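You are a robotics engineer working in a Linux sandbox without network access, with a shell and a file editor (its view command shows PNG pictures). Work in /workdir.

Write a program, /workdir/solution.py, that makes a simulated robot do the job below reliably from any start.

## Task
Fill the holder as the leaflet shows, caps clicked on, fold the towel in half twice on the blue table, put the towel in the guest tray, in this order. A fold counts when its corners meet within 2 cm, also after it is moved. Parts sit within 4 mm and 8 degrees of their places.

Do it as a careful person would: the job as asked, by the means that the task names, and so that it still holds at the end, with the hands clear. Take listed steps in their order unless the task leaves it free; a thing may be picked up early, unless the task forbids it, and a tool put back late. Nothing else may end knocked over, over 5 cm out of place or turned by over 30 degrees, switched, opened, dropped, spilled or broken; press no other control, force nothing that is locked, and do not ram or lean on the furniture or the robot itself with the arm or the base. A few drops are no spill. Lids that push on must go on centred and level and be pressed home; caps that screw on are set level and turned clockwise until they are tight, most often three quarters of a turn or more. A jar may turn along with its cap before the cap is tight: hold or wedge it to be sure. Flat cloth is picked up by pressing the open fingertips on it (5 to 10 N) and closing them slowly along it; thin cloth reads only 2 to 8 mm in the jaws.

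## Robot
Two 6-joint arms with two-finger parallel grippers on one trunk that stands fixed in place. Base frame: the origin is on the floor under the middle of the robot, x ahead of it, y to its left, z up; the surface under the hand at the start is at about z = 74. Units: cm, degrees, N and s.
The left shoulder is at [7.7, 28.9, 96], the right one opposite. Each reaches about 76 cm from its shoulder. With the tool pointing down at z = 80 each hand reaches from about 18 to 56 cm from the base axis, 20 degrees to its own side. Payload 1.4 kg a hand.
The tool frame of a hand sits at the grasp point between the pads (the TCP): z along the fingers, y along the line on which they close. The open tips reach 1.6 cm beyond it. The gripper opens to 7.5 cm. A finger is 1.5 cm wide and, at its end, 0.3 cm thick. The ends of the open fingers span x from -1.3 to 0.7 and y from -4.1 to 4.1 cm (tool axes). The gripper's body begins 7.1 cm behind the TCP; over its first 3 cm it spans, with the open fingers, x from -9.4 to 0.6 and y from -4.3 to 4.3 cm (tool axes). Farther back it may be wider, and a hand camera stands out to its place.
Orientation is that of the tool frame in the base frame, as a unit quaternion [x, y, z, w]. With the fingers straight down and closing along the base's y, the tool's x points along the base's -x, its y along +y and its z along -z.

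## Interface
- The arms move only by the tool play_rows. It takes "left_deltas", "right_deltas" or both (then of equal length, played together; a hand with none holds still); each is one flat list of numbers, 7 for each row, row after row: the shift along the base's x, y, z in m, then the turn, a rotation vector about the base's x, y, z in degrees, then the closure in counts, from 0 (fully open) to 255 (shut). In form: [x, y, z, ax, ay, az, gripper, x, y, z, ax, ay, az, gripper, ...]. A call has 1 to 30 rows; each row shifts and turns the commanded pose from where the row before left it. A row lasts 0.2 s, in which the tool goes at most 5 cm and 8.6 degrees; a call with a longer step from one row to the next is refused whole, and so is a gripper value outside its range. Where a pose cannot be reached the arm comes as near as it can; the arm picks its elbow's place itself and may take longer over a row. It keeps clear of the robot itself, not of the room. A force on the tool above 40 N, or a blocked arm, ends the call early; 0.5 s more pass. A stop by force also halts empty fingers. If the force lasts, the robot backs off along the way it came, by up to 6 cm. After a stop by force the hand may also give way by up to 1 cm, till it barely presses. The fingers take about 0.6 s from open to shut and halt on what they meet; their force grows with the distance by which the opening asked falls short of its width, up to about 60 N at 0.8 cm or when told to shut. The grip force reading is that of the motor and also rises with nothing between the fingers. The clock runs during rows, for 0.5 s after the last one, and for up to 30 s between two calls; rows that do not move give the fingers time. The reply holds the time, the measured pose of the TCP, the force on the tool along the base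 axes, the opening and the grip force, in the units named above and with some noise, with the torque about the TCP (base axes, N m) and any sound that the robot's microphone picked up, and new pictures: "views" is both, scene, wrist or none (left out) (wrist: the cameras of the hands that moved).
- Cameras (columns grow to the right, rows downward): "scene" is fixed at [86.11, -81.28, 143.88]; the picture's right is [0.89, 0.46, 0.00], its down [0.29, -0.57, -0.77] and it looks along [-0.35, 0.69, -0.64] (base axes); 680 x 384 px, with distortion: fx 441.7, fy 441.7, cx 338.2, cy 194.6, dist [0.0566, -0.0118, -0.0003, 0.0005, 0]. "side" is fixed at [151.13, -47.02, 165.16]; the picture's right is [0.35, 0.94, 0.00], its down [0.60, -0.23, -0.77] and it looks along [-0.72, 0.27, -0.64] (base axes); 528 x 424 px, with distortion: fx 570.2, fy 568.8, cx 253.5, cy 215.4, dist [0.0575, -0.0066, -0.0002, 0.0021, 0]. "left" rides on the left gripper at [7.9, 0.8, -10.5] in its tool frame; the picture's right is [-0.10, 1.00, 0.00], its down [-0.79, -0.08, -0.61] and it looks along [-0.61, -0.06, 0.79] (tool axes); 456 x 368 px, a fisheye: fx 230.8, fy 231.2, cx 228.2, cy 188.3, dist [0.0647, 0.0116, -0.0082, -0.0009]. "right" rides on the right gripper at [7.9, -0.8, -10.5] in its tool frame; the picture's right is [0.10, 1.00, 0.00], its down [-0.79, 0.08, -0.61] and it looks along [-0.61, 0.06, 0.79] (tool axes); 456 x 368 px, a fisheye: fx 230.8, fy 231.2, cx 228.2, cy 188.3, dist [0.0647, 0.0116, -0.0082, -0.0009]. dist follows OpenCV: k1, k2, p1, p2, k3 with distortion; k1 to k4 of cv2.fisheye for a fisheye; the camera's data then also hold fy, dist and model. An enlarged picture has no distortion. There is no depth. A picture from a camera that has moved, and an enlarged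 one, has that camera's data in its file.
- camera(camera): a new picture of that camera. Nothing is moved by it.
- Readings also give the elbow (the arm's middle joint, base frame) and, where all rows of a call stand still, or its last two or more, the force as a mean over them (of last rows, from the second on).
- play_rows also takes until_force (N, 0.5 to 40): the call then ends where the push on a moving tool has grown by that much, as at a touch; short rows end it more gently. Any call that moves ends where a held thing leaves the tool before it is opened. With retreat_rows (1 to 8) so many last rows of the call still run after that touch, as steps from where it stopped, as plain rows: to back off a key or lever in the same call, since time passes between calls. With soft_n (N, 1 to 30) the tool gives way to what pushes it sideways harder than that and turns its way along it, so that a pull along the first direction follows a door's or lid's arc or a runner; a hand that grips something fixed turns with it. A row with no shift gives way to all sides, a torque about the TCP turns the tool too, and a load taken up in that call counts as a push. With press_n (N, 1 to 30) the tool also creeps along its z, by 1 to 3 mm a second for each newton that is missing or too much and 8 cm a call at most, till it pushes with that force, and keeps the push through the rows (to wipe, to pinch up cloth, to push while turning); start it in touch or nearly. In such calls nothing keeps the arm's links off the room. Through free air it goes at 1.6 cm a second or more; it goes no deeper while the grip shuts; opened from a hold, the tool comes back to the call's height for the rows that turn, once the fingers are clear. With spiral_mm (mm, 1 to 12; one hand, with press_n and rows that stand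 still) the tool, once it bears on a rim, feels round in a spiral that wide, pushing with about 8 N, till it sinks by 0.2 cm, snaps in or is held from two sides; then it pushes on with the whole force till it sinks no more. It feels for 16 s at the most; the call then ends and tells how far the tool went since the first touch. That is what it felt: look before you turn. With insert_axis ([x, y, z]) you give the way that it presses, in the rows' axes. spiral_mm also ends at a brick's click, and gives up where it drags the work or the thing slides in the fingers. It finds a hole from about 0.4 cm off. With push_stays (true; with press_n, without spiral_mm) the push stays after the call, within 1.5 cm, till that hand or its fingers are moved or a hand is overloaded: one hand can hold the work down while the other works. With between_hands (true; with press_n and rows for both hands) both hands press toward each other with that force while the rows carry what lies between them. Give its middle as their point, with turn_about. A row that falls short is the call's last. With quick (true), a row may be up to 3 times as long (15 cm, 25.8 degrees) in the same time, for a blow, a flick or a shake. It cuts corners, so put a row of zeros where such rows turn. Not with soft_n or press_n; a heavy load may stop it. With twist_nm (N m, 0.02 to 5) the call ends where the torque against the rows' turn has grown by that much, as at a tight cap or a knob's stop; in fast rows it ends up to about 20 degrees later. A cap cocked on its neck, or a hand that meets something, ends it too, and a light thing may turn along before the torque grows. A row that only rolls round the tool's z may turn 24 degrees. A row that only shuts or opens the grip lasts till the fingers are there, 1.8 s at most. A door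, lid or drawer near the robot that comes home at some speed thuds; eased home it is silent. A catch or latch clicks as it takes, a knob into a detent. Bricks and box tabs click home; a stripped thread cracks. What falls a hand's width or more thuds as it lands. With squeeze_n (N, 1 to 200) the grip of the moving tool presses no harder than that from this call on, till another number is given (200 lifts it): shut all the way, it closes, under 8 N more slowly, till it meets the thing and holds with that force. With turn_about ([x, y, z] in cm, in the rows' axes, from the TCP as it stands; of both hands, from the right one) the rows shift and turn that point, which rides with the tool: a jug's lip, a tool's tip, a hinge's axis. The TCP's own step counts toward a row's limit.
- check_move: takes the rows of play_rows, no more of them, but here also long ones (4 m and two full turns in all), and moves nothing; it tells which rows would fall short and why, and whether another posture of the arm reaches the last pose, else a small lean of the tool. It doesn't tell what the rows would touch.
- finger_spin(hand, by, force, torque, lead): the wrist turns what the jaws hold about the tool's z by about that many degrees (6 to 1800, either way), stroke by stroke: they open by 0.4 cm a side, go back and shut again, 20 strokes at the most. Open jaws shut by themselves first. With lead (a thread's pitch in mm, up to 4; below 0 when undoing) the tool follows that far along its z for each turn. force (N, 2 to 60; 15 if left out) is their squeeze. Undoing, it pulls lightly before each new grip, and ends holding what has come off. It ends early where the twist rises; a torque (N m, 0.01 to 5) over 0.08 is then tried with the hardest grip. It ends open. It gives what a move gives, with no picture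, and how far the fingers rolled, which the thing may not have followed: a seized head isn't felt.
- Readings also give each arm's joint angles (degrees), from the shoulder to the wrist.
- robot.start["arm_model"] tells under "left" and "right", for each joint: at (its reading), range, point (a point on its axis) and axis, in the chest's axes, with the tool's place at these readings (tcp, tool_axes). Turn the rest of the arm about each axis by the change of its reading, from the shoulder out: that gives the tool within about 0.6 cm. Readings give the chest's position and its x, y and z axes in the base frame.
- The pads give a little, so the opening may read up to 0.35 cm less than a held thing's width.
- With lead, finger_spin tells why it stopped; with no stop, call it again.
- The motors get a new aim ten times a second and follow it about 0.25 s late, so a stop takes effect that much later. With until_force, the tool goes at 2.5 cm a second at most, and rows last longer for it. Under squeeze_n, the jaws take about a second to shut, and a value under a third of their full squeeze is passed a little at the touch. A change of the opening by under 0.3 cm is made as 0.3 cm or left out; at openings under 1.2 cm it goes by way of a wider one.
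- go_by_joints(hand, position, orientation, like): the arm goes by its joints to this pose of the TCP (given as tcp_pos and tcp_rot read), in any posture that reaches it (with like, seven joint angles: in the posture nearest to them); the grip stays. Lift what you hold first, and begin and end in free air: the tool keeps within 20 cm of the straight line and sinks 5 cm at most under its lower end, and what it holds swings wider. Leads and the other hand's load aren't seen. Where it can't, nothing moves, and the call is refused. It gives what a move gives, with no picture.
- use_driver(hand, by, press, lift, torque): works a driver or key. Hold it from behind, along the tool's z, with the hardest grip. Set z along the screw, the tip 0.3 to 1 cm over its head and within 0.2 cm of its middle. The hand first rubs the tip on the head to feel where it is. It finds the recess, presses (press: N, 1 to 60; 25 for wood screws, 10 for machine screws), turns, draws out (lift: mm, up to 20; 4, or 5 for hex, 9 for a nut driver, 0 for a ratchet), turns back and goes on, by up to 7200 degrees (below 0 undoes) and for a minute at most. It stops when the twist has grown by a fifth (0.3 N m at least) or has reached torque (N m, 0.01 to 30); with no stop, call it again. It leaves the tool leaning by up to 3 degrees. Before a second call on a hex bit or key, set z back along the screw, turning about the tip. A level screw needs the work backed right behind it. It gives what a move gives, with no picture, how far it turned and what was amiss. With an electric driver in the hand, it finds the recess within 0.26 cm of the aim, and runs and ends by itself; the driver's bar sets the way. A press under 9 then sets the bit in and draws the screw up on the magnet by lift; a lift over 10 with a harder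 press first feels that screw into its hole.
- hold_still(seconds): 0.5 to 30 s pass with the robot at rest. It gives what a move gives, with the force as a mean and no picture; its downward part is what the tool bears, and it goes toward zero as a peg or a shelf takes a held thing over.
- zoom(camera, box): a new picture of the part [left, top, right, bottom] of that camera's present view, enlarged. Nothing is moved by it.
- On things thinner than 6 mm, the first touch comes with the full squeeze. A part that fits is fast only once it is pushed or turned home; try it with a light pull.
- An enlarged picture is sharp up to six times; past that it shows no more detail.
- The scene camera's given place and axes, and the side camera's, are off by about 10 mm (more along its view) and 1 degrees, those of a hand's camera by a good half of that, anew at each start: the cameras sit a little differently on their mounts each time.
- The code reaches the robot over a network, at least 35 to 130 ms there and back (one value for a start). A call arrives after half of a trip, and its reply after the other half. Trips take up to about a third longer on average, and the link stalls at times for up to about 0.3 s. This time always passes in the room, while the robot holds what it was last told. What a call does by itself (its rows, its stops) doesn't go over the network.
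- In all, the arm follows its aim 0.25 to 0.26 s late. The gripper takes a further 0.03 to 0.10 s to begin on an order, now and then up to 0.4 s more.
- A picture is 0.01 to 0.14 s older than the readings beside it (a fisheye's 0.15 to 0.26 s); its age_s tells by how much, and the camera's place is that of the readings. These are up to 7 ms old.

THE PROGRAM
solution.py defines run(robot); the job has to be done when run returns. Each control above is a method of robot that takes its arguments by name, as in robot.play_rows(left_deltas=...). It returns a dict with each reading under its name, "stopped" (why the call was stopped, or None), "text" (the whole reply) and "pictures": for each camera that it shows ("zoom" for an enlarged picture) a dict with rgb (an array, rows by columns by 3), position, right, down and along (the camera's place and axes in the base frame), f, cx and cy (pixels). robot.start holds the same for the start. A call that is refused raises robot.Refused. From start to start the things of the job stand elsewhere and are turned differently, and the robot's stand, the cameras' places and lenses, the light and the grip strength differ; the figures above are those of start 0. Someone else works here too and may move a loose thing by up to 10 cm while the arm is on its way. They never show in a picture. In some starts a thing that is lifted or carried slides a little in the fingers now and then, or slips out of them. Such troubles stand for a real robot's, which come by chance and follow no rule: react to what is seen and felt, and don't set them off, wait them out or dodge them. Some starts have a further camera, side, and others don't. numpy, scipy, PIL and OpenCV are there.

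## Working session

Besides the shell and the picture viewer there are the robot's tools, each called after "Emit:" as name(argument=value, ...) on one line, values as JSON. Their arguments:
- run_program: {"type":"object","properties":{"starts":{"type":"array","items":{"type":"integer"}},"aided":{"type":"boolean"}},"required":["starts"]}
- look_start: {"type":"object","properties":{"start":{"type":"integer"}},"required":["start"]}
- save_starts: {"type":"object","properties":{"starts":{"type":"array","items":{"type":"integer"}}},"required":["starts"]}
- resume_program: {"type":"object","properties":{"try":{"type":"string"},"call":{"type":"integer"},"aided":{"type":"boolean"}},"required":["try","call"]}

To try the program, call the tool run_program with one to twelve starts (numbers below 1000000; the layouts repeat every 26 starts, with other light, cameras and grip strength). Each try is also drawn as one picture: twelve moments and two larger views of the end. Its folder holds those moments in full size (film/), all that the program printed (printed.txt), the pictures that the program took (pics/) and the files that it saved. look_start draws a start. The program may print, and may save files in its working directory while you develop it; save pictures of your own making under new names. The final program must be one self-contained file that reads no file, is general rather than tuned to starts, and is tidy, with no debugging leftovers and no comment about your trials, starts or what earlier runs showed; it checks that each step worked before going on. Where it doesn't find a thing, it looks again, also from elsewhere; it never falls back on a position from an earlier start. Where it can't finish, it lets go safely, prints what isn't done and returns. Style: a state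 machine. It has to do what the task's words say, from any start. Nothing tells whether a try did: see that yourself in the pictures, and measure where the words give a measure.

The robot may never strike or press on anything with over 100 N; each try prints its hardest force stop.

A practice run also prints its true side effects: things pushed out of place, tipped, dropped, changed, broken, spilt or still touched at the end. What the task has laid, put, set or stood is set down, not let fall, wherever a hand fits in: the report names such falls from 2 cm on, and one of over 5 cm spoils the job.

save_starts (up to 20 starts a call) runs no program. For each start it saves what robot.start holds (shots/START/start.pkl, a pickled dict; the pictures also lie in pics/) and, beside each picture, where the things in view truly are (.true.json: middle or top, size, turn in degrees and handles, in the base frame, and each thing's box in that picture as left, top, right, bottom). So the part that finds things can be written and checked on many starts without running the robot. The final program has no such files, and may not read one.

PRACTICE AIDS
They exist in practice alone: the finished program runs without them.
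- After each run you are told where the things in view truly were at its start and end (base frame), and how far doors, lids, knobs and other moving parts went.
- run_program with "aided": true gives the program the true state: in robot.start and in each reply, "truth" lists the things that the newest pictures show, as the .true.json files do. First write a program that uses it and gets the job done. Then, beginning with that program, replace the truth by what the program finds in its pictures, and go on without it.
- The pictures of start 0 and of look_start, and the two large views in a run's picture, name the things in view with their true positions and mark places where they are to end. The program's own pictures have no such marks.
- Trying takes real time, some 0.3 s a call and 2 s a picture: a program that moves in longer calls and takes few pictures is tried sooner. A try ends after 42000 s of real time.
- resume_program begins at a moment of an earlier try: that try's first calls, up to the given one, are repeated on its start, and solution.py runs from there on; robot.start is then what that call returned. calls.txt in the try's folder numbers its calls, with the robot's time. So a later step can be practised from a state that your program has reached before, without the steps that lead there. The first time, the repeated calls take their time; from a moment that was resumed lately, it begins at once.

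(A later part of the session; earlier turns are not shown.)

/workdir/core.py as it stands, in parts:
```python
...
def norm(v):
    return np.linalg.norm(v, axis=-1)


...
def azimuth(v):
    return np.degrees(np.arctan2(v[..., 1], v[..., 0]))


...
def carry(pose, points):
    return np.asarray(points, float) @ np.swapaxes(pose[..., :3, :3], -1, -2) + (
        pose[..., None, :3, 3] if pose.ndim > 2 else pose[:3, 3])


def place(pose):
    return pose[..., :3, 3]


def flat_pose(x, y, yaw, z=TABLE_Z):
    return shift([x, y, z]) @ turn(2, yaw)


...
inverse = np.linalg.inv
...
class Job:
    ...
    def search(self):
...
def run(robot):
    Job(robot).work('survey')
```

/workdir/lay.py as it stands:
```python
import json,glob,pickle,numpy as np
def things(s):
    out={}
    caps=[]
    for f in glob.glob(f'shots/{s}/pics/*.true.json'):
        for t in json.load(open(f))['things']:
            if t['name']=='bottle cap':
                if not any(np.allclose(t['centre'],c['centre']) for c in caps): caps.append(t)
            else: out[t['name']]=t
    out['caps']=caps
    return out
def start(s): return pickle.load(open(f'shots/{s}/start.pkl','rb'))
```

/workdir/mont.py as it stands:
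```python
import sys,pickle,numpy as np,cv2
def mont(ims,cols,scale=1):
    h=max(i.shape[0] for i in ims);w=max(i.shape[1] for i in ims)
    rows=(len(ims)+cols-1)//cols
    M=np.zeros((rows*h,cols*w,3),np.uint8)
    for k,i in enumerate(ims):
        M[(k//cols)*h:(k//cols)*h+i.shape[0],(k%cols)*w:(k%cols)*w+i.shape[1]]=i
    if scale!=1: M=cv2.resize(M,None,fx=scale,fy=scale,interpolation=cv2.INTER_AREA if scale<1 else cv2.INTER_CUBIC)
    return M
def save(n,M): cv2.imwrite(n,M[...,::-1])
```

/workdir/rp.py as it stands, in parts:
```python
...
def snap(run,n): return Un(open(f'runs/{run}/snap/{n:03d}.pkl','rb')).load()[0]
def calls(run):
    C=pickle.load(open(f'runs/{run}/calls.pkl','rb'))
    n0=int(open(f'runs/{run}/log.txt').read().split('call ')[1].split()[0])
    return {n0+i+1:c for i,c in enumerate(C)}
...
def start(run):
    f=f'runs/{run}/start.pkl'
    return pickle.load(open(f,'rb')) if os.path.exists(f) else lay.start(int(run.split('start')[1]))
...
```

```bash
cd /workdir && cat p12.py rp.py dev.py vw.py; ls runs/056_start57/ | head -40
```

```text
from rp import *
import time,re
def states(run):
    out=[]
    for l in open(f'runs/{run}/log.txt'):
        if '## view area' in l: c=np.array(eval(re.search(r'\[\[.*?\]\]',l).group())); out.append([None,c])
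        elif l.startswith('==') and out and out[-1][0] is None: out[-1][0]=int(l.split()[3])
    return [o for o in out if o[0]]
def foot(run,n):
    job=snap(run,n); f=job.towel; return job,Footprint(f.views,f.cells[180,180],f.cells[0,0,2])
def which(c,p):
    d=norm((c-p)[:,:2]); return 'c%d'%d.argmin() if d.min()<2 else 'x'
if __name__=='__main__':
  for run in sys.argv[1:]:
    for n,c in states(run):
        job,f=foot(run,n); T=f.tips()
        print(n,[(which(c,t.point),int(100*t.corner.score),int(100*t.fill),round(t.striped,1)) for t in T])
        P=sorted([(round(f.promise(a,b),1),a,b) for a,b in combinations(T,2) if norm(a.point-b.point)>29],key=lambda p:-p[0])
        t0=time.time(); print('    ',[(p,which(c,a.point),which(c,b.point),[(round(k.cost,1),k.grip.layers) for k in plan_spread(job.arms,(a,b),job.spread_site[0]) or []]) for p,a,b in P],end=' ')
        s,d=job.spread_site; k=plan_shake(job.arms,T,[carry(s, [(d / 2, 24, 0), (d / 2, -24, 0)])]); print('shake %.1f'%k.cost,'%.1fs'%(time.time()-t0))
"""offline replay helpers"""
import pickle,glob,os,sys
import core
from core import *
import lay
np.set_printoptions(precision=2,suppress=True,linewidth=200,legacy='1.25')
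class Un(pickle.Unpickler):
    def find_class(self,m,n): return getattr(core,n) if hasattr(core,n) and 'numpy' not in m and m!='builtins' else super().find_class(m,n)
def snap(run,n): return Un(open(f'runs/{run}/snap/{n:03d}.pkl','rb')).load()[0]
def calls(run):
    C=pickle.load(open(f'runs/{run}/calls.pkl','rb'))
    n0=int(open(f'runs/{run}/log.txt').read().split('call ')[1].split()[0])
    return {n0+i+1:c for i,c in enumerate(C)}
def picture(run,C,n):
    (cam,p),=C[n][2]['pictures'].items(); p=dict(p); p['rgb']=cv2.imread(f'runs/{run}/my/{n:03d}_{cam}.png')[...,::-1].copy(); return cam,p
def start(run):
    f=f'runs/{run}/start.pkl'
    return pickle.load(open(f,'rb')) if os.path.exists(f) else lay.start(int(run.split('start')[1]))
class Fake:
    class Refused(Exception): pass
    def __init__(s,run): s.start=start(run)
def draw(view,pts,col=(255,0,0),img=None,z=2):
    if img is None: img=cv2.resize(np.clip(view.image,0,255).astype(np.uint8),None,fx=z,fy=z,interpolation=cv2.INTER_CUBIC)
    for p in view.project(np.reshape(pts,(-1,3))):
        if np.isfinite(p).all() and abs(p).max()<5000: cv2.circle(img,tuple(np.round((p+.5)*z-.5).astype(int).tolist()),1,col,-1)
    return img
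def show(imgs,cols=3,f='v/a.png'):
    h=max(i.shape[0] for i in imgs); w=max(i.shape[1] for i in imgs); rows=-(-len(imgs)//cols)
    M=np.zeros((rows*h,min(cols,len(imgs))*w,3),np.uint8)
    for k,i in enumerate(imgs): M[k//cols*h:k//cols*h+i.shape[0],k%cols*w:k%cols*w+i.shape[1]]=i
    cv2.imwrite(f,M[...,::-1])
COL=np.array([(0,200,0),(255,128,0),(0,0,255),(255,100,170),(150,60,220),(255,255,255),(70,100,140),(230,200,30),(120,70,30),(150,150,150),(0,0,0),(60,0,0)],np.uint8)
def survey_views(run,job,last=30):
    S=start(run); C=calls(run); cal=job.scene.calibration; cnt={}; out=[]
    for cam,p in list(S['pictures'].items())+[picture(run,C,n) for n in C if n<=last and C[n][0]=='camera']:
        v=View(p,job.scene.blues.get(cam)); v.camera=cam; v.shot=cnt[cam]=cnt.get(cam,-1)+1; cal.aim(v); out.append(v)
    return out
def top(v,c,z,r=24,cell=.2):
    ax=np.arange(-r,r,cell); P=grid(ax+c[0],ax+c[1],[z]).reshape(len(ax),len(ax),3)[::-1,::-1]
    return v.sample(v.image,v.project(P)).astype(np.uint8).copy(),COL[v.label_at(P)]
# ---- development instrumentation only ----
import pickle as _pk, time as _tm, sys as _sys, os as _os, traceback as _tb, types as _ty, glob as _gl
np.set_printoptions(precision=2,suppress=True,linewidth=200,legacy='1.25')
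_LOG=open('log.txt','w'); _T0=_tm.time(); _TR={'all':[],'n0':0}; _CALLS=[]
def L(*a):
    print(*a,file=_LOG); _LOG.flush()
def ncall(): return _TR['n0']+len(_CALLS)
_call=Link.call
def _logged(self,control,**k):
    r=_call(self,control,**k); _CALLS.append((control,k,{a:({c:{x:y for x,y in d.items() if x!='rgb'} for c,d in b.items()} if a=='pictures' else b) for a,b in r.items()}))
    if r.get('truth'): _TR['all']=r['truth']
    n=ncall(); fn=[f.name for f in _tb.extract_stack()[-9:-1] if f.name not in('play','run','_logged','_logged2','<module>','g','<genexpr>','<listcomp>','work','w_')][-3:]
    if control=='play_rows':
        o={a:b for a,b in k.items() if 'deltas' not in a}; hs=[h for h in HANDS if h+'_deltas' in k]
        extra=[l[:90] for l in r['text'].split('\n') if any(w in l for w in('heard','short'))]
        L(n,'t%.0f'%r['time_s'],'>'.join(fn),len(k[hs[0]+'_deltas'])//7,o or '',*['%s %s F%s gap %s/%s'%(h[0],np.array(r[h+'_tcp_pos']),np.array(r[h+'_wrist_force']),r[h+'_finger_gap'],r[h+'_finger_force']) for h in hs],(r['stopped'] or '')[:75],*extra)
    else: L(n,control,*k.values(),'>'.join(fn))
    for c,p in (r.get('pictures') or {}).items():
        if p.get('rgb') is not None:
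            _os.makedirs('my',exist_ok=True); cv2.imwrite('my/%03d_%s.png'%(n,c),p['rgb'][...,::-1])
    return r
Link.call=_logged
def truth(name): return [t for t in _TR['all'] if name in t['name']]
def near(p,d=3.5): return [(t['name'][-12:],t['centre'],t['tilt']) for t in _TR['all'] if 'centre' in t and norm(np.array(t['centre'])-p)<d and 'tilt' in t]
def after(owner,name,note):
    f=getattr(owner,name) if owner else globals()[name]
    def w_(*a,**k):
        r=f(*a,**k); L('     ',name,*note(r,*a)); return r
    if owner: setattr(owner,name,w_)
    else: globals()[name]=w_
after(Arm,'approach',lambda r,arm,goal,*a:(difference(goal,arm.pose),))
after(None,'check_load',lambda q,arm:(place(arm.grasp),'foot',place(arm.pose@arm.grasp),near(place(arm.pose))))
def _snap(job,state):
    _sys.modules[__name__]=m=_ty.ModuleType(__name__); m.__dict__.update(globals())
    rb,job.link.robot=job.link.robot,None; pics=job.link.readings.pop('pictures',None)
    _os.makedirs('snap',exist_ok=True)
    for h,l in job.scene.calibration.lights.items():
        if len(l)>=12: l[:]=[None]*12
    try: _pk.dump((job,state,ncall()),open('snap/%03d.pkl'%ncall(),'wb'))
    except Exception as e: L('snap failed',repr(e))
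    job.link.robot=rb
    if pics is not None: job.link.readings['pictures']=pics
class _Un(_pk.Unpickler):
    def find_class(self,m,n): return globals()[n] if n in globals() and 'numpy' not in m and m!='builtins' else super().find_class(m,n)
def resumed(robot):
    p=[l for l in open('/workdir/resume.txt').read().split() if l.split('/')[0].split('_')[1]==_os.getcwd().split('/')[-1].split('_')[1]][-1]
    p,_,at=p.partition(':'); job,state,n=_Un(open('/workdir/runs/'+p,'rb')).load(); _TR['n0']=int(at or n)
    job.link.robot=robot; job.link.readings.update(robot.start); _TR['all']=robot.start.get('truth') or []
    fresh=Job(robot); job.troubles=0
    for old,new in ((job,fresh),(job.scene,fresh.scene),(job.left,fresh.left),(job.right,fresh.right)):
        for k,v in vars(new).items(): old.__dict__.setdefault(k,v)
    for a in job.arms if at else (): a.command,a.closure,a.lag,a.drift=a.read_pose,255*(1-min(a.gap,7.5)/7.5),np.zeros(6),np.eye(4)
    return job,state
def _note(job,name,r):
    w=getattr(job,'way',None)
    if name.startswith('choose') and r=='pick': L('   way',NAMES[w.thing.kind],w.arm.hand,'slant',w.slant,w.pick,w.put,'cost %.1f'%w.cost,'final',w.final,'at',job.scene.foot(w.thing),'to',w.target)
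    if name in('survey','search'): L('   things',[(t.kind,job.scene.foot(t)[:2].round(1).tolist(),round(t.support,1)) for t in job.scene.things])
def _wrap(name):
    f=getattr(Job,name)
    def g(self):
        L('==',name,'call',ncall(),'real %.0f'%(_tm.time()-_T0)); _snap(self,name)
        try: r=f(self)
        except Trouble as e: L('   TROUBLE',e); raise
        _note(self,name,r); return r
    setattr(Job,name,g)
for _n in getattr(Job,'STATES',('survey','choose_bottle','choose_cap','pick','put')): _wrap(_n)
def main(robot):
    job,state=resumed(robot) if robot.start.get('time_s',1)>0 else (Job(robot),'survey')
    job.work(state)
def run(robot):
    _pk.dump(dict(robot.start),open('start.pkl','wb'))
    try: main(robot)
    except Exception: L(_tb.format_exc()); print(_tb.format_exc().splitlines()[-1])
    finally: _pk.dump(_CALLS,open('calls.pkl','wb'))
for _k,_v in dict(votes=0,checks=0).items(): setattr(Thing,_k,_v)
# towel logging
def TC(): return np.array(_TR.get('towel',{'own_corners':np.zeros((4,3))})['own_corners'])
_logged0=Link.call
def _logged2(self,control,**k):
    r=_logged0(self,control,**k)
    if truth('towel'): _TR['towel']=truth('towel')[0]
    return r
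Link.call=_logged2
def tell(tag):
    c=TC(); D=lambda i,j:round(norm((c[i]-c[j])[:2]),1); L('  ##',tag,c.tolist(),'open',_TR.get('towel',{}).get('lies_open'),'d03,12',D(0,3),D(1,2),'01,23',D(0,1),D(2,3),'02,13',D(0,2),D(1,3))
def which(p):
    d=norm((TC()-p)[:,:2]); return 'c%d:%.1f'%(d.argmin(),d.min())
def local(corner): 
    c=carry(inverse(corner.pose),TC())*(1,corner.side,1); return {i:x.round(1).tolist() for i,x in enumerate(c) if norm(x[:2])<5}
def draw_towel(job):
    f=job.towel; c=f.middle; k=.16; ax=np.arange(-28,28,k); P=grid(ax+c[0],ax+c[1],[f.cells[0,0,2]]).reshape(len(ax),len(ax),3)[::-1,::-1]
    W=np.array([(v.label_at(P)<DARK)*norm(P-v.eye)**-12*1e20+1e-9 for v in f.views]); I=np.array([v.sample(v.image,v.project(P)) for v in f.views])
    im=((I*W[...,None]).sum(0)/W.sum(0)[...,None]).astype(np.uint8).copy(); px=lambda p:(int((28-p[1]+c[1])/k),int((28-p[0]+c[0])/k))
    for p in f.cells[f.mask&~ndimage.binary_erosion(f.mask)][::2]: cv2.circle(im,px(p),0,(0,255,0))
    for j,p in enumerate(TC()): cv2.circle(im,px(p),3,(255,0,0),-1); cv2.putText(im,str(j),px(p+[.6,-.6,0]),0,.5,(255,0,0),1)
    for t in job.tips if not job.folds else (): cv2.line(im,px(t.corner.point),px(carry(t.corner.pose,[0,-4*t.corner.side,0])),(0,255,255),2) if t.flat else cv2.line(im,px(t.point),px(t.point+4*t.likeness*level(t.outward)),(255,255,255),2)
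    cv2.putText(im,'%s:%d %s'%(_os.getcwd().split('start')[-1],ncall(),job.unfoldings[-1:]),(3,340),0,.55,(255,255,0),2); cv2.imwrite('t%03d.png'%ncall(),im[...,::-1])
_note0=_note
def _note(job,name,r):
    _note0(job,name,r)
    if name=='view_towel':
        f=job.towel; tell('view area %.0f views %d -> %s'%(f.area,len(f.views),r)); draw_towel(job)
        if job.open_side is not None and (job.folds or job.refolds>_TR.get('rf',0)): _TR['rf']=job.refolds; L('  ## box',np.round(f.box(job.open_side)[1:],1),'tray',round(job.scene.within_tray(f.points).min(),1))
        if not job.folds: L('  ## tips',[(which(t.point),round(t.corner.score,2),round(float(t.fill),2),round(t.striped,1)) for t in job.tips])
after(None,'pinch',lambda r,c,*a:('##',c.arm.hand,'layers',c.grip.layers,'cost %.1f'%c.cost,which(nip_of(c.arm)),'gap',c.arm.gap))
after(None,'stretch',lambda r,arms:('##',round(r,1),'z',TC()[:,2]))
after(None,'look_at_corner',lambda r,arm,g,c,p:('##',arm.hand,'score %.2f'%r.score,'moved',difference(c.pose,r.pose)[[0,1,5]].round(1),local(r)))
after(None,'grip_edge',lambda r,arm,g,*a:('##',arm.hand,'gap',arm.gap,'nip',(carry(inverse(r.pose),nip_of(arm))*(1,r.side,1)).round(1),'tilt',round(np.degrees(np.arcsin(arm.pose[:3,2]@r.pose[:3,0]))),local(r)))
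after(None,'release',lambda r,arms,*a:(tell('released') or '',))
_fitted=Corner.fitted
def _fit2(self,views,layers=1,reach=2.5,swing=12):
    r=_fitted(self,views,layers,reach,swing)
    if 'fold_lengthwise' in [f.name for f in _tb.extract_stack()[-3:]]: L('      lower ## score %.2f'%r.score,'moved',difference(self.pose,r.pose)[[0,1,5]].round(1),local(r))
    return r
Corner.fitted=_fit2
_sweep=sweep
def sweep(paths,speed=3.0,held=True):
    _sweep(paths,speed,held)
    if _os.path.exists('/workdir/FILM'):
        arm=next(iter(paths)); cam='side' if 'side' in arm.scene.blues else 'scene'; p=_TR.get('pic') or arm.link.call('camera',camera=cam)['pictures'][cam]; _TR['pic']=p
        v=View(p); c=np.array(_TR['towel']['centre']); px=v.project(c); s=30*v.scale(c); box=np.clip(np.r_[px-s,px+s],0,np.r_[v.size,v.size])
        cv2.imwrite('o%03d.png'%ncall(),arm.link.call('zoom',camera=cam,box=[int(b) for b in box])['pictures']['zoom']['rgb'][...,::-1])
def _slim(v): return {k:(x.astype(np.uint8) if k=='image' else x) for k,x in vars(v).items()}
View.__getstate__=_slim
import sys,glob
from mont import *
cols=int(sys.argv[1]); sc=float(sys.argv[2]); f=[x for a in sys.argv[3:] for x in sorted(glob.glob(a))]
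ims=[]
for x in f:
    i=cv2.imread(x)[...,::-1].copy(); cv2.putText(i,x.split('/')[-1][:-4],(3,16),0,.55,(255,255,0),2); ims.append(i)
save('v/a.png',mont(ims,cols,sc)); print(len(f))
calls.pkl
calls.txt
film
film.png
log.txt
my
pics
printed.txt
snap
solution.py
start.pkl
t247.png
t268.png
t306.png
t341.png
t359.png
t395.png
t418.png
t453.png
t489.png
t525.png
t562.png
t581.png
t628.png
```

```bash
cd /workdir && python vw.py 7 0.75 'runs/056_start57/t[0-9]*' 'runs/056_start71/t[0-9]*'
```

```text
26
```

View /workdir/v/a.png

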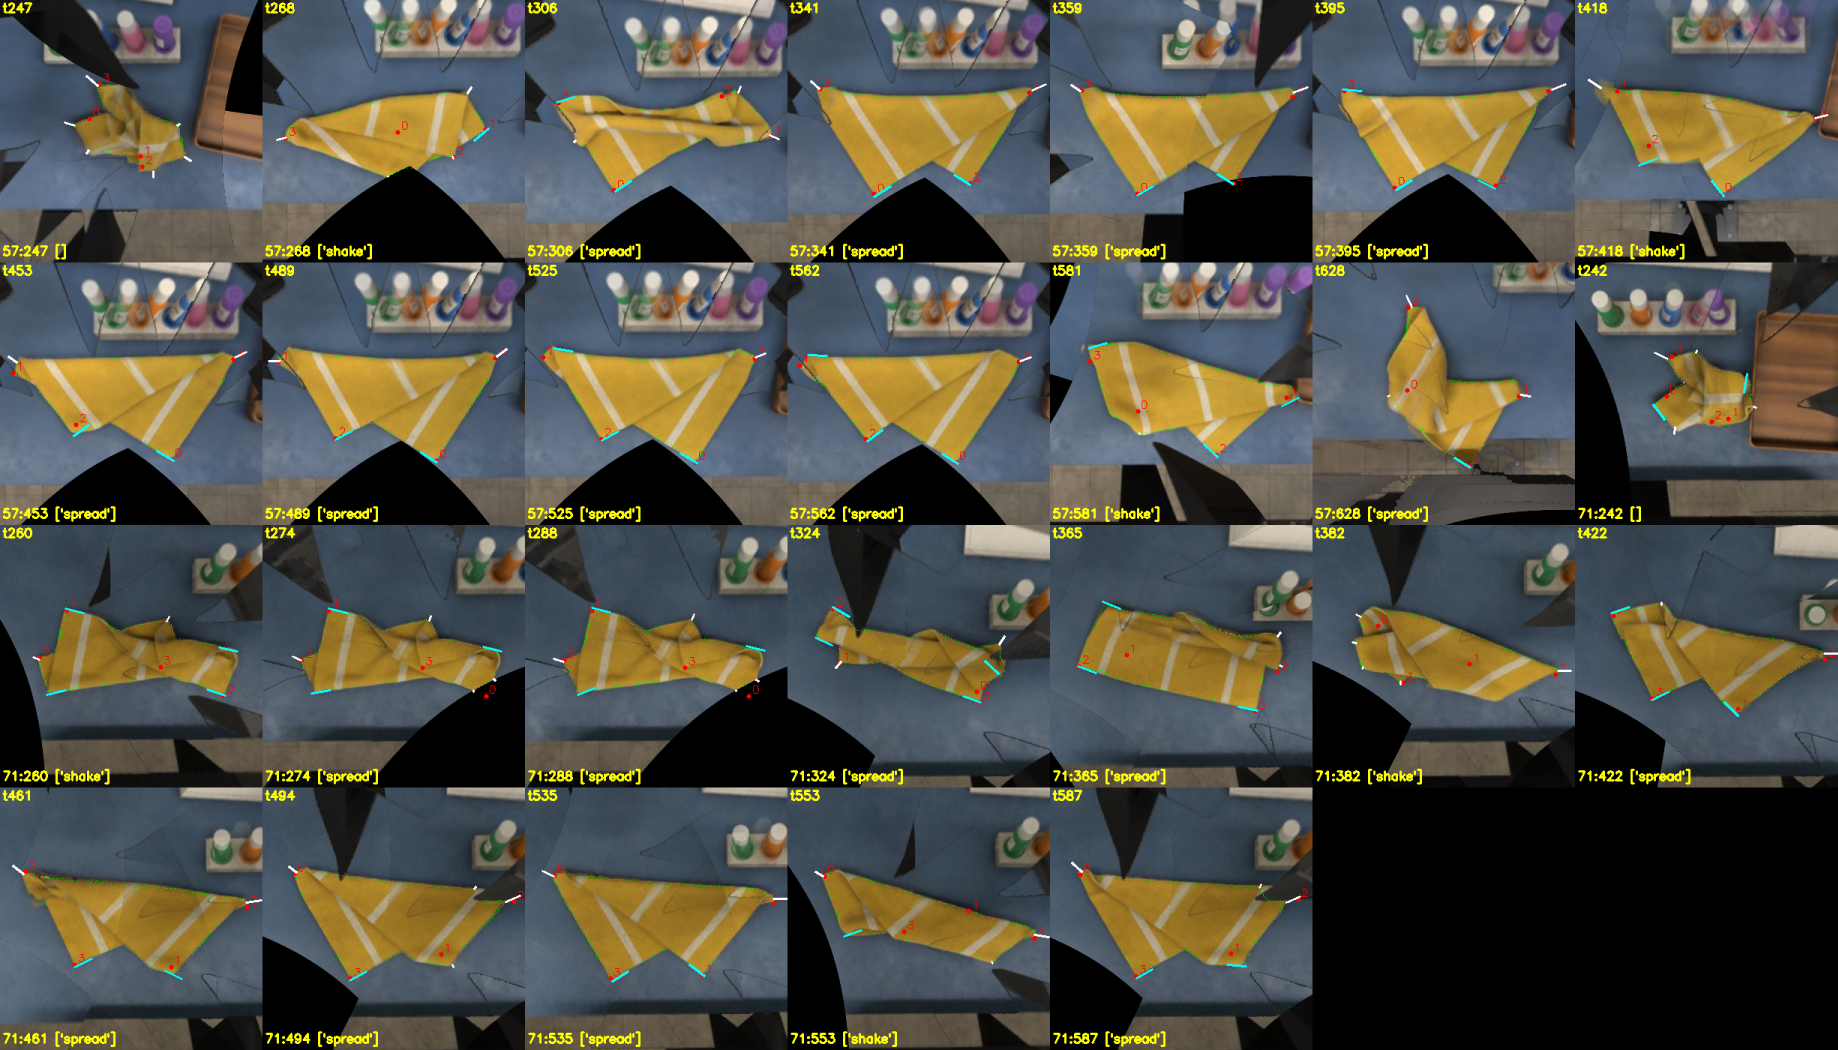

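```bash
cd /workdir && (python p12.py 056_start57 056_start53 | tr -d "' " | cut -c1-260 > /tmp/a.txt &  python p12.py 056_start71 056_start54| tr -d "' " | cut -c1-260 > /tmp/b.txt; wait); cat /tmp/a.txt /tmp/b.txt
```

```text
247[(x,74,31,0.2),(x,71,38,0.4),(c3,57,25,0.9),(x,77,28,0.6),(x,50,36,0.3),(x,61,34,0.6)]
[]shake2.61.1s
268[(c2,65,39,0.5),(c1,74,31,0.6),(x,66,34,0.6),(c3,64,28,0.1),(x,49,39,0.0)]
[(1.2,c1,c3,[(2.3,2),(1.4,1)]),(0.6,x,c3,[(2.3,2),(2.4,2)]),(0.1,c2,c3,[(2.3,2),(2.4,2)])]shake2.52.7s
306[(c0,97,30,1.0),(c1,62,29,0.4),(x,60,36,1.0),(c3,70,25,0.9),(x,60,40,0.4)]
[(1.4,c1,c3,[(1.3,1),(2.4,2)]),(1.2,c0,c1,[(1.4,1),(2.4,2)]),(0.8,c0,x,[(1.5,1),(4.0,2)]),(0.7,c1,x,[(2.3,2),(2.4,2)]),(0.2,x,c3,[(1.3,1),(4.0,2)]),(0.0,x,x,[(2.3,2),(4.0,2)])]shake1.54.5s
341[(c2,98,29,1.0),(c1,63,19,0.9),(c3,80,27,0.6),(c0,97,30,1.0)]
[(2.2,c1,c0,[(2.0,1),(2.5,2)]),(1.3,c1,c3,[(2.3,2),(2.5,2)]),(0.2,c2,c3,[(2.3,2),(1.5,1)])]shake1.52.9s
359[(c2,88,33,1.0),(c1,69,22,0.9),(c3,78,27,0.6),(c0,92,29,1.0)]
[(1.3,c1,c3,[(2.3,2),(2.5,2)]),(0.5,c1,c0,[(2.0,1),(2.5,2)]),(0.1,c2,c3,[(2.3,2),(1.4,1)])]shake1.52.9s
395[(c0,96,30,1.0),(c2,98,30,1.0),(c1,58,17,0.8),(c3,69,25,0.7)]
[(1.5,c1,c3,[(1.3,1),(2.5,2)]),(0.4,c0,c1,[(1.7,1),(2.5,2)]),(0.4,c2,c3,[(1.3,1),(1.7,1)])]shake1.53.0s
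418[(c0,86,28,1.0),(c3,63,25,0.3),(x,63,18,0.8),(x,77,35,1.0)]
[(1.3,c3,x,[(2.3,2),(4.1,2)]),(0.3,c3,x,[(1.4,1),(4.1,2)]),(-0.1,c0,x,[(2.3,2),(2.5,1)])]shake1.73.1s
453[(c3,59,24,0.3),(x,70,29,0.6),(c2,73,37,1.0),(c0,95,30,1.0)]
[(1.2,c3,x,[(2.3,2),(2.5,2)]),(0.2,c3,c2,[(1.4,1),(2.5,2)]),(0.2,x,c0,[(2.3,2),(1.6,1)])]shake2.62.5s
489[(c3,60,26,0.4),(c1,62,30,1.0),(c2,91,31,1.0),(c0,89,30,1.0)]
[(1.2,c3,c1,[(2.3,2),(2.8,2)]),(0.3,c1,c0,[(2.3,2),(2.1,1)]),(0.2,c3,c2,[(1.4,1),(2.8,2)])]shake2.82.5s
525[(c3,62,28,0.4),(c1,68,30,0.6),(c2,88,30,1.0),(c0,93,31,1.0)]
[(1.4,c3,c1,[(1.3,1),(2.5,2)]),(0.5,c1,c0,[(1.3,1),(2.2,1)]),(0.1,c3,c2,[(1.4,1),(2.5,2)])]shake2.62.7s
562[(c0,93,29,1.0),(c3,67,29,0.9),(x,73,30,0.7),(c2,86,30,1.0)]
[(1.4,c3,x,[(1.3,1),(2.5,2)]),(0.5,c0,x,[(1.3,1),(1.8,1)]),(0.1,c3,c2,[(1.4,1),(2.5,2)])]shake1.73.1s
581[(x,69,28,0.9),(x,79,29,1.0),(x,69,39,0.1),(c2,92,30,0.9)]
[(1.6,x,x,[(1.3,1),(1.8,1)]),(0.2,x,x,[(3.4,2),(1.8,1)]),(0.1,x,c2,[(1.3,1),(2.2,1)])]shake1.83.0s
628[(c1,59,31,1.0),(c3,56,28,0.9),(x,55,41,0.3),(c2,69,30,1.0)]
[(0.6,c3,c2,[(2.5,2),(3.6,1)]),(-0.2,c1,c3,[(2.5,2),(2.5,2)])]shake2.52.0s
236[(x,64,29,0.2),(c2,68,22,0.9),(x,71,34,0.8),(c3,75,29,0.6),(x,85,29,1.0)]
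[]shake2.41.3s
255[(c0,75,32,0.8),(x,61,33,0.6),(c2,95,19,0.2),(x,88,30,0.8),(x,45,35,0.0)]
[(1.4,c0,c2,[(2.6,2),(3.3,2)]),(1.1,x,c2,[(2.6,2),(6.8,2)]),(0.1,c0,x,[(1.3,1),(3.3,2)]),(-0.1,x,x,[(1.3,1),(5.2,2)]),(-0.3,c2,x,[(2.7,2),(3.5,2)])]shake3.13.8s
291[(c3,93,31,1.0),(c0,53,32,0.9),(c2,50,19,0.0),(c1,97,31,1.0)]
[(1.2,c0,c2,[(2.3,2),(3.1,2)]),(0.2,c3,c2,[(2.3,2),(1.4,1)]),(0.0,c0,c1,[(1.4,1),(3.1,2)])]shake1.53.0s
326[(c3,94,30,1.0),(c0,58,26,0.6),(c2,55,18,0.0),(c1,97,30,1.0)]
[(1.2,c0,c2,[(2.3,2),(2.6,2)]),(0.3,c3,c2,[(2.3,2),(1.5,1)]),(0.3,c0,c1,[(2.0,1),(2.6,2)])]shake1.53.0s
362[(c3,94,31,1.0),(c0,55,25,1.0),(c2,51,19,0.0),(c1,97,30,1.0)]
[(1.3,c0,c2,[(2.3,2),(4.0,2)]),(0.3,c0,c1,[(1.6,1),(4.0,2)]),(0.2,c3,c2,[(2.3,2),(1.4,1)])]shake1.43.0s
390[(c3,91,32,1.0),(c0,61,28,0.9),(c2,47,18,0.1),(c1,96,30,1.0)]
[(1.2,c0,c2,[(2.3,2),(3.0,2)]),(0.3,c3,c2,[(2.3,2),(1.4,1)]),(0.2,c0,c1,[(1.6,1),(3.0,2)])]shake1.53.0s
409[(c3,87,30,0.9),(x,80,33,1.0),(c1,88,32,1.0),(x,71,36,0.1)]
[(2.7,x,c1,[(1.3,1),(2.2,1)]),(1.6,c3,c1,[(1.3,1),(1.3,1)]),(1.0,c3,x,[(2.3,2),(1.3,1)]),(0.8,x,x,[(2.3,2),(2.2,1)])]shake1.73.5s
447[(c3,80,26,1.0),(x,74,37,1.0),(c1,91,29,1.0),(c2,97,30,1.0)]
[(2.7,x,c1,[(1.3,1),(1.3,1)]),(2.7,x,c2,[(2.3,1),(1.3,1)]),(2.4,c3,c2,[(2.3,1),(1.3,1)]),(1.6,c3,c1,[(1.3,1),(1.3,1)])]shake1.73.6s
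483[(c0,90,31,1.0),(x,94,30,1.0),(x,87,28,1.0),(c2,88,26,1.0)]
[(2.7,x,x,[(1.3,1),(1.3,1)]),(2.7,x,c2,[(1.3,1),(1.3,1)]),(2.5,c0,c2,[(1.3,1),(1.3,1)]),(1.4,c0,x,[(1.3,1),(1.3,1)])]shake1.73.7s
504[(c2,83,31,0.8),(x,80,35,1.0),(x,51,33,0.0),(x,46,37,0.0)]
[]shake1.71.4s
529[(x,60,35,1.0),(x,36,31,0.0),(x,32,35,0.1),(c2,57,30,1.0)]
[]shake3.21.0s
242[(x,54,40,0.7),(x,74,36,0.6),(x,55,38,0.4),(c3,57,25,1.0),(x,80,29,0.9),(x,59,31,0.2)]
[]shake5.21.0s
260[(c0,88,30,1.0),(x,72,36,0.6),(x,60,35,0.2),(c1,94,31,1.0),(c2,64,32,0.1),(x,87,34,1.0)]
[(2.7,x,x,[(1.8,1),(2.2,1)]),(2.5,c0,c1,[(1.4,1),(2.8,1)]),(2.4,c0,x,[(1.9,1),(2.6,1)]),(1.3,c0,c2,[(2.4,2),(2.6,1)]),(1.0,x,c2,[(2.4,2),(2.1,1)]),(0.3,x,c1,[(1.4,1),(2.3,1)]),(-0.3,x,x,[(1.8,1),(3.6,2)])]shake1.74.8s
274[(x,64,38,0.0),(x,65,40,0.8),(x,71,35,0.7),(x,60,33,0.1),(c1,84,31,0.9),(c2,59,30,0.6),(x,68,32,0.9)]
[(2.7,x,x,[(1.7,1),(2.2,1)]),(1.2,x,c2,[(2.4,2),(2.1,1)]),(0.8,x,x,[(1.7,1),(3.2,2)]),(0.6,x,c2,[(2.4,2),(3.2,2)]),(0.3,x,c1,[(1.4,1),(5.5,2)]),(0.3,x,c1,[(1.4,1),(2.3,1)]),(0.2,x,c2,[(2.4,2),(4.3,2)]),(0.2,x,x,[(1.7,1),(4.4,2)]),(-0.1,x,c1,[(1.4,1),(3.3,2)])]
288[(x,61,38,0.0),(x,64,40,0.8),(x,70,35,0.6),(x,64,33,0.2),(c1,83,30,0.9),(c2,62,31,1.0),(x,74,33,0.7)]
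[(2.7,x,x,[(1.8,1),(2.2,1)]),(1.2,x,c2,[(2.4,2),(2.1,1)]),(0.8,x,x,[(1.9,1),(3.2,2)]),(0.7,x,c2,[(2.4,2),(3.2,2)]),(0.3,x,c1,[(1.3,1),(5.5,2)]),(0.3,x,c1,[(1.3,1),(2.3,1)]),(0.2,x,c2,[(2.4,2),(4.3,2)]),(0.1,x,x,[(1.9,1),(4.4,2)]),(-0.0,x,c1,[(1.3,1),(3.3,2)])]
324[(c3,80,31,1.0),(x,72,35,0.9),(x,80,28,0.4),(c2,82,28,0.9),(x,79,28,1.0),(c1,76,32,0.4)]
[(2.8,x,x,[(1.4,1),(2.3,1)]),(2.6,x,c2,[(1.5,1),(2.4,1)]),(2.4,c3,c2,[(1.5,1),(2.7,1)]),(2.4,c3,x,[(1.4,1),(2.6,1)]),(1.3,x,c2,[(1.5,1),(4.6,2)]),(0.8,x,x,[(1.4,1),(4.5,2)]),(0.4,x,c1,[(2.3,2),(2.4,1)]),(0.1,x,c1,[(2.3,2),(4.6,2)]),(-0.6,c3,c1,[(2.3,2),(2.7,1)
365[(c3,85,29,1.0),(c0,64,37,0.0),(x,66,37,0.5),(x,68,36,0.9),(c2,95,29,1.0)]
[(2.6,c3,c2,[(1.4,1),(2.5,1)]),(1.1,c0,c2,[(1.4,1),(3.3,2)]),(1.1,x,c2,[(1.4,1),(3.9,2)]),(0.8,c0,x,[(1.4,1),(3.4,2)]),(0.8,x,x,[(1.4,1),(4.0,2)]),(0.4,c3,x,[(1.4,1),(2.7,1)])]shake1.54.1s
382[(c2,72,18,0.4),(x,65,35,0.4),(x,67,41,1.0),(x,71,37,0.0),(c3,64,37,0.3)]
[(1.0,c2,x,[(2.4,2),(3.3,2)]),(1.0,c2,x,[(2.4,2),(3.3,2)]),(0.7,c2,x,[(2.4,2),(3.2,2)]),(-0.0,c2,c3,[(2.4,2),(3.3,2)])]shake2.53.1s
422[(c2,69,18,0.7),(x,75,38,0.2),(c0,83,30,0.8),(c3,96,30,1.0),(c1,75,36,1.0)]
[(1.5,c2,c0,[(1.4,1),(3.5,2)]),(0.3,c2,x,[(3.0,2),(3.5,2)]),(0.2,c2,c3,[(1.3,1),(3.3,2)]),(-0.0,c0,c1,[(1.4,1),(4.9,1)])]shake2.72.7s
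461[(c1,70,36,1.0),(c2,68,19,0.9),(c0,53,24,0.5),(c3,91,29,1.0)]
[(1.3,c2,c0,[(2.6,2),(3.4,2)]),(0.4,c2,c3,[(1.6,1),(3.2,2)]),(0.3,c1,c0,[(2.6,2),(3.6,1)])]shake1.72.7s
494[(c3,94,29,1.0),(x,69,37,0.1),(c2,70,17,0.9),(x,81,38,0.4),(c0,71,28,0.3)]
[(1.3,c2,c0,[(2.5,2),(3.4,2)]),(0.4,x,c0,[(2.5,2),(4.9,2)]),(0.3,x,c0,[(2.5,2),(3.7,2)]),(0.2,c3,c2,[(2.3,1),(3.3,2)]),(-0.6,c3,x,[(2.3,1),(3.6,2)])]shake2.23.1s
535[(c1,86,30,1.0),(c2,61,20,1.0),(c0,64,27,0.8),(c3,92,29,1.0)]
[(1.3,c2,c0,[(2.4,2),(3.3,2)]),(0.4,c2,c3,[(2.4,1),(3.2,2)]),(0.2,c1,c0,[(2.4,2),(3.4,1)])]shake1.72.7s
553[(c2,67,21,1.0),(c0,67,29,0.2),(x,68,40,0.9),(x,75,37,0.1)]
[(1.2,c2,c0,[(2.4,2),(3.3,2)]),(1.1,c2,x,[(1.4,1),(3.2,2)]),(0.5,c0,x,[(2.4,2),(4.9,2)]),(-0.1,x,x,[(1.4,1),(4.6,2)])]shake2.52.9s
587[(x,69,38,0.9),(x,75,22,0.9),(x,81,37,0.3),(c0,65,22,0.5),(c3,96,30,1.0)]
[(1.3,x,c0,[(2.6,2),(3.4,2)]),(1.0,x,c0,[(2.6,2),(2.9,1)]),(0.4,x,c0,[(2.6,2),(3.8,2)]),(0.0,x,c3,[(2.1,1),(3.3,2)]),(-0.6,x,c3,[(2.1,1),(3.7,2)])]shake1.73.6s
240[(x,80,31,0.2),(x,80,38,0.2),(c3,71,25,0.9),(x,85,28,1.0),(x,57,31,0.2),(c2,70,36,0.2)]
[]shake4.31.1s
257[(c1,94,31,1.0),(x,71,31,1.0),(x,69,35,0.6),(x,78,31,1.0)]
[(2.8,c1,x,[(1.3,1),(2.1,1)]),(2.0,x,x,[(1.3,1),(2.3,1)]),(1.5,x,x,[(1.3,1),(2.1,1)]),(0.5,c1,x,[(1.3,1),(2.4,1)])]shake1.53.2s
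288[(c1,87,30,1.0),(x,68,38,-0.1),(c2,77,29,0.8),(c3,40,38,0.0),(x,50,35,0.0),(c0,51,31,0.0)]
[(1.0,c2,c0,[(2.3,2),(2.5,1)]),(0.7,c1,x,[(2.4,2),(4.5,1)]),(0.5,c1,c0,[(2.3,2),(4.5,1)]),(0.5,c2,x,[(2.3,2),(2.6,1)]),(0.3,c1,c3,[(3.5,2),(4.6,1)]),(0.3,x,x,[(2.3,2),(3.2,2)]),(0.2,x,c0,[(2.3,2),(3.1,2)]),(0.0,c2,c3,[(3.5,2),(2.6,1)]),(-0.1,x,c3,[(3.5,2),(3.2
330[(c2,65,25,0.3),(c0,40,25,0.2),(c3,99,30,1.0),(c1,71,34,0.9)]
[(1.2,c2,c0,[(2.3,2),(2.9,2)]),(0.4,c0,c1,[(2.3,2),(3.2,1)]),(0.1,c2,c3,[(1.3,1),(3.0,2)])]shake2.92.2s
371[(c1,68,37,0.1),(c2,57,14,0.4),(c0,49,22,0.4),(c3,87,30,1.0)]
[(1.3,c2,c0,[(2.6,2),(3.1,2)]),(0.5,c1,c0,[(2.6,2),(4.8,2)]),(0.2,c2,c3,[(1.3,1),(3.1,2)])]shake2.52.2s
405[(c1,94,31,0.9),(c2,69,22,0.7),(c0,73,26,1.0),(c3,97,29,1.0)]
[(1.5,c2,c0,[(1.6,1),(3.9,2)]),(0.5,c1,c0,[(1.7,1),(2.5,1)]),(0.5,c2,c3,[(1.4,1),(3.9,2)])]shake1.52.6s
423[(c1,98,30,1.0),(x,77,32,1.0),(c0,74,27,1.0),(c3,71,30,0.9)]
[(1.6,x,c0,[(1.3,1),(2.0,1)]),(0.4,c1,c0,[(1.3,1),(2.3,1)]),(-0.0,x,c3,[(1.3,1),(2.1,1)])]shake1.52.7s
459[(c1,95,30,0.9),(c2,69,29,1.0),(c0,71,27,0.9),(c3,98,29,1.0)]
[(1.6,c2,c0,[(1.6,1),(1.8,1)]),(0.5,c1,c0,[(1.6,1),(2.9,1)]),(0.4,c2,c3,[(1.3,1),(1.8,1)])]shake1.52.7s
493[(x,81,34,1.0),(c2,68,28,1.0),(c0,76,17,0.9),(c3,95,30,1.0)]
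[(2.3,x,c0,[(2.4,2),(2.0,1)]),(1.5,c2,c0,[(2.4,2),(1.8,1)]),(0.4,c2,c3,[(1.5,1),(1.8,1)])]shake1.52.6s
530[(c2,89,31,1.0),(x,85,32,0.9),(x,86,27,1.0),(c3,94,31,1.0)]
[(2.6,c2,c3,[(2.0,1),(1.9,1)]),(2.6,x,x,[(1.3,1),(2.0,1)]),(1.6,c2,x,[(1.3,1),(1.9,1)]),(1.5,x,c3,[(2.0,1),(1.8,1)])]shake1.63.2s
571[(c2,75,30,1.0),(x,85,31,1.0),(x,95,30,1.0),(c3,91,35,1.0)]
[(2.8,c2,x,[(1.3,1),(2.4,1)]),(2.7,x,x,[(1.3,1),(2.0,1)]),(2.7,x,c3,[(1.3,1),(1.8,1)]),(2.5,c2,c3,[(1.3,1),(2.4,1)])]shake1.73.2s
589[(c3,66,33,1.0),(x,83,29,1.0),(x,67,31,0.2),(x,67,31,0.1)]
[]shake2.51.1s
617[(x,55,29,1.0),(x,34,31,0.0),(x,34,30,0.0),(c3,53,32,1.0)]
[]shake3.21.0s
```

```bash
cd /workdir && python vw.py 7 0.75 'runs/056_start56/t[0-9]*' 'runs/056_start70/t[0-9]*'
```

```text
28
```

View /workdir/v/a.png

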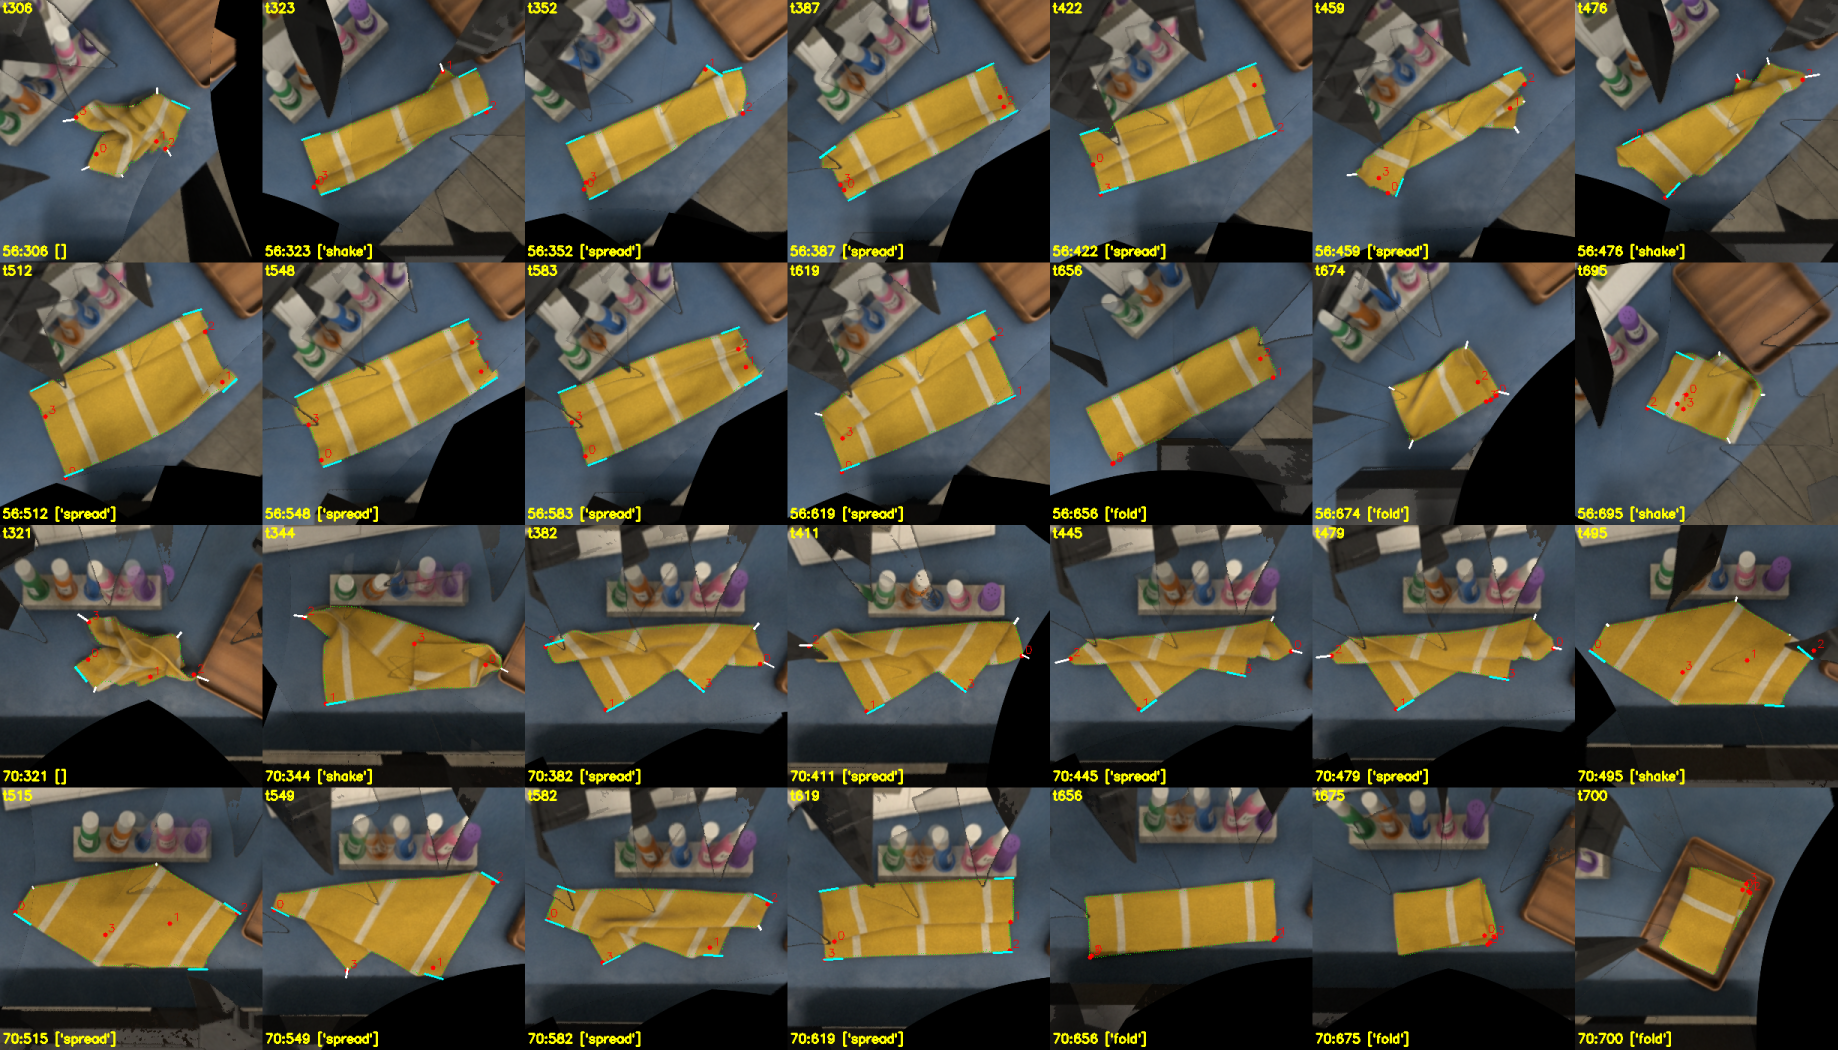

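```bash
cd /workdir && cat > st.py <<'E'
"""corner statistics of folds: st.py RUN..."""
from rp import *
import re
def main(run):
    lines=open(f'runs/{run}/log.txt').read().split('\n'); st=None; order=None; prev=None
    for l in lines:
        if l.startswith('=='): st=l.split()[1]; n=int(l.split()[3])
        if '## view area' in l or '## released' in l: c=np.array(eval(re.search(r'\[\[.*?\]\]',l).group()))
        if l.startswith('== fold_across'):
            job=snap(run,n); flap,end=job.ends
            if prev is None and 'c' not in dir(): c=np.array([t for t in start(run)['truth'] if 'towel' in t['name']][0]['own_corners'])
            d=norm((c-end.point)[:,:2]); i=np.argsort(d); e=sorted(i[:2],key=lambda k:c[k,2]); f=sorted(i[2:],key=lambda k:-c[k,2]); order=e+f
            h=azimuth(c[f].mean(0)-c[e].mean(0))+90*end.side; F=flat_pose(*c[e[0],:2],h); side=end.side
            loc=lambda c,F:(carry(inverse(F),c[order])*(1,side,1))
            q=loc(c,F); print('\n'+run[-7:],n,'1:',q[1,:2].round(1),(q[2]-q[3])[:2].round(1),'len %.1f'%-q[3,1],end=' ')
        if '## released' in l and order and st=='fold_across': print('2:',*loc(c,F).round(1),end=' ')
        if l.startswith('== view_towel') and prev=='stow' and order:
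            job=snap(run,n); G=flat_pose(*c[order[0],:2],job.open_side); q=loc(c,G); 
            if (place(job.scene.tray)-c[order[0]])@G[:3,0]<0: q[:,:2]*=-1
            print('3:',*q[1:].round(1),end=' ')
        if l.startswith('=='): prev=st
for a in sys.argv[1:]:
    for r in sorted(glob.glob(f'runs/{a}*')): main(r[5:])
print()
E
python st.py 056 | sed 's/  */ /g; s/\[ /[/g; s/\. / /g'; python -c "
from rp import *
C=calls('056_start54'); r=C[max(C)][2]; print([t for t in r['truth'] if 'towel' in t['name']])"; python vw.py 6 0.9 runs/056_start52/t443.png runs/056_start53/t504.png runs/056_start54/t589.png runs/056_start59/t521.png runs/056_start60/t426.png runs/056_start64/t390.png runs/056_start52/t468.png runs/056_start53/t529.png runs/056_start54/t617.png runs/056_start59/t547.png runs/056_start60/t455.png runs/056_start64/t416.png
```

```text
start52 425 1: [0.7 -1.3] [1.1 0.1] len 39.0 2: [0.3 -0.8 0.4] [0.7 -1.8 0.9] [1.3 1 0.3] [-0.5 -1.3 0.7] 3: [0.6 -0.2 1.4] [1.3 2.1 0.8] [-0.6 1.8 1.4] 
start53 483 1: [0.4 0.9] [-2.4 1.3] len 37.8 2: [-0.1 -0.5 0.3] [0.2 0.5 1.1] [-1.4 -1 5.6] [1 -1.5 3.2] 3: [-0.3 1.7 1.1] [-1.7 0.6 6.3] [0.4 -0.7 4.8] 
start54 571 1: [-0.2 0 ] [-0.5 0.5] len 38.5 2: [0.2 -0.1 0.3] [-0.3 0.1 1.1] [0.3 0.8 1.3] [0.5 -0.7 2.3] 3: [0 0.3 1.3] [0.5 1 1.5] [0.7 -0.4 2.7] 
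start56 656 1: [-4.9 0.1] [0.1 0.2] len 38.6 2: [-0 -0.1 0.3] [-4.8 0.2 1.4] [-4.6 1.6 2.1] [-4.6 -0.8 2.9] 
start59 502 1: [-1 0.2] [-0.8 0.2] len 38.7 2: [0.1 0 0.4] [-1.1 0.2 0.5] [-0.1 1.3 1.6] [0.7 -0.5 2.7] 3: [-1.4 0.8 1.2] [-0.4 2 1.8] [0.1 0.3 3.7] 
start60 407 1: [-0.9 -0.5] [-0.6 0.6] len 38.8 2: [-0 -0.2 0.3] [-0.8 -0.5 0.9] [-0.4 0.3 1.7] [-0.3 -1.5 2.4] 3: [-1.9 0.8 0.8] [-1.9 1.2 1.3] [-2.4 -0.6 2.3] 
start64 371 1: [-0.2 0.3] [-0.6 0.3] len 38.7 2: [0 -0 0.3] [-0.2 0.4 1.4] [0.4 0.7 1.9] [0.9 -0.8 2.1] 3: [-0.3 1 1.5] [0.9 1.8 2.1] [1.2 0.9 2.8] 
start66 379 1: [-1.1 -0.4] [-0.5 0.2] len 39.1 2: [0.2 -0.1 0.6] [-0.9 -0.5 0.7] [-0.8 0.1 1.2] [-0.4 -2.1 2.4] 3: [-1.2 0 0.9] [-1 0.5 1.6] [-1.2 -1 2.9] 
start70 656 1: [-0.4 -0.6] [-0.4 -0.3] len 39.6 2: [0 -0.2 0.3] [-0.4 -0.7 1.1] [1.1 0.9 1.4] [1.6 -1.2 2.3] 3: [-0.5 -0.1 1.6] [1.2 1.3 1.8] [1.2 -0.3 2.7] 
start76 1985 1: [0.3 0.1] [0.1 0.4] len 39.2 2: [-0 0 0.3] [0.3 0.2 1.6] [1.6 0.2 2 ] [1.9 -1.3 3.1] 3: [0.4 0.3 1.4] [1.9 0.1 2.2] [1.9 -1.4 3 ] 
[{'name': 'towel', 'centre': [47.0, -9.1, 75.7], 'corners': [[36.3, -4.4, 75.5], [38.7, -17.0, 76.3], [57.4, -14.6, 75.9], [56.1, -1.8, 76.0]], 'top_z': 77.5, 'own_corners': [[37.7, -4.6, 76.7], [37.3, -3.9, 74.8], [37.0, -3.9, 75.3], [36.3, -4.4, 75.5]], 'lies_open': 0.26}]
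12
```

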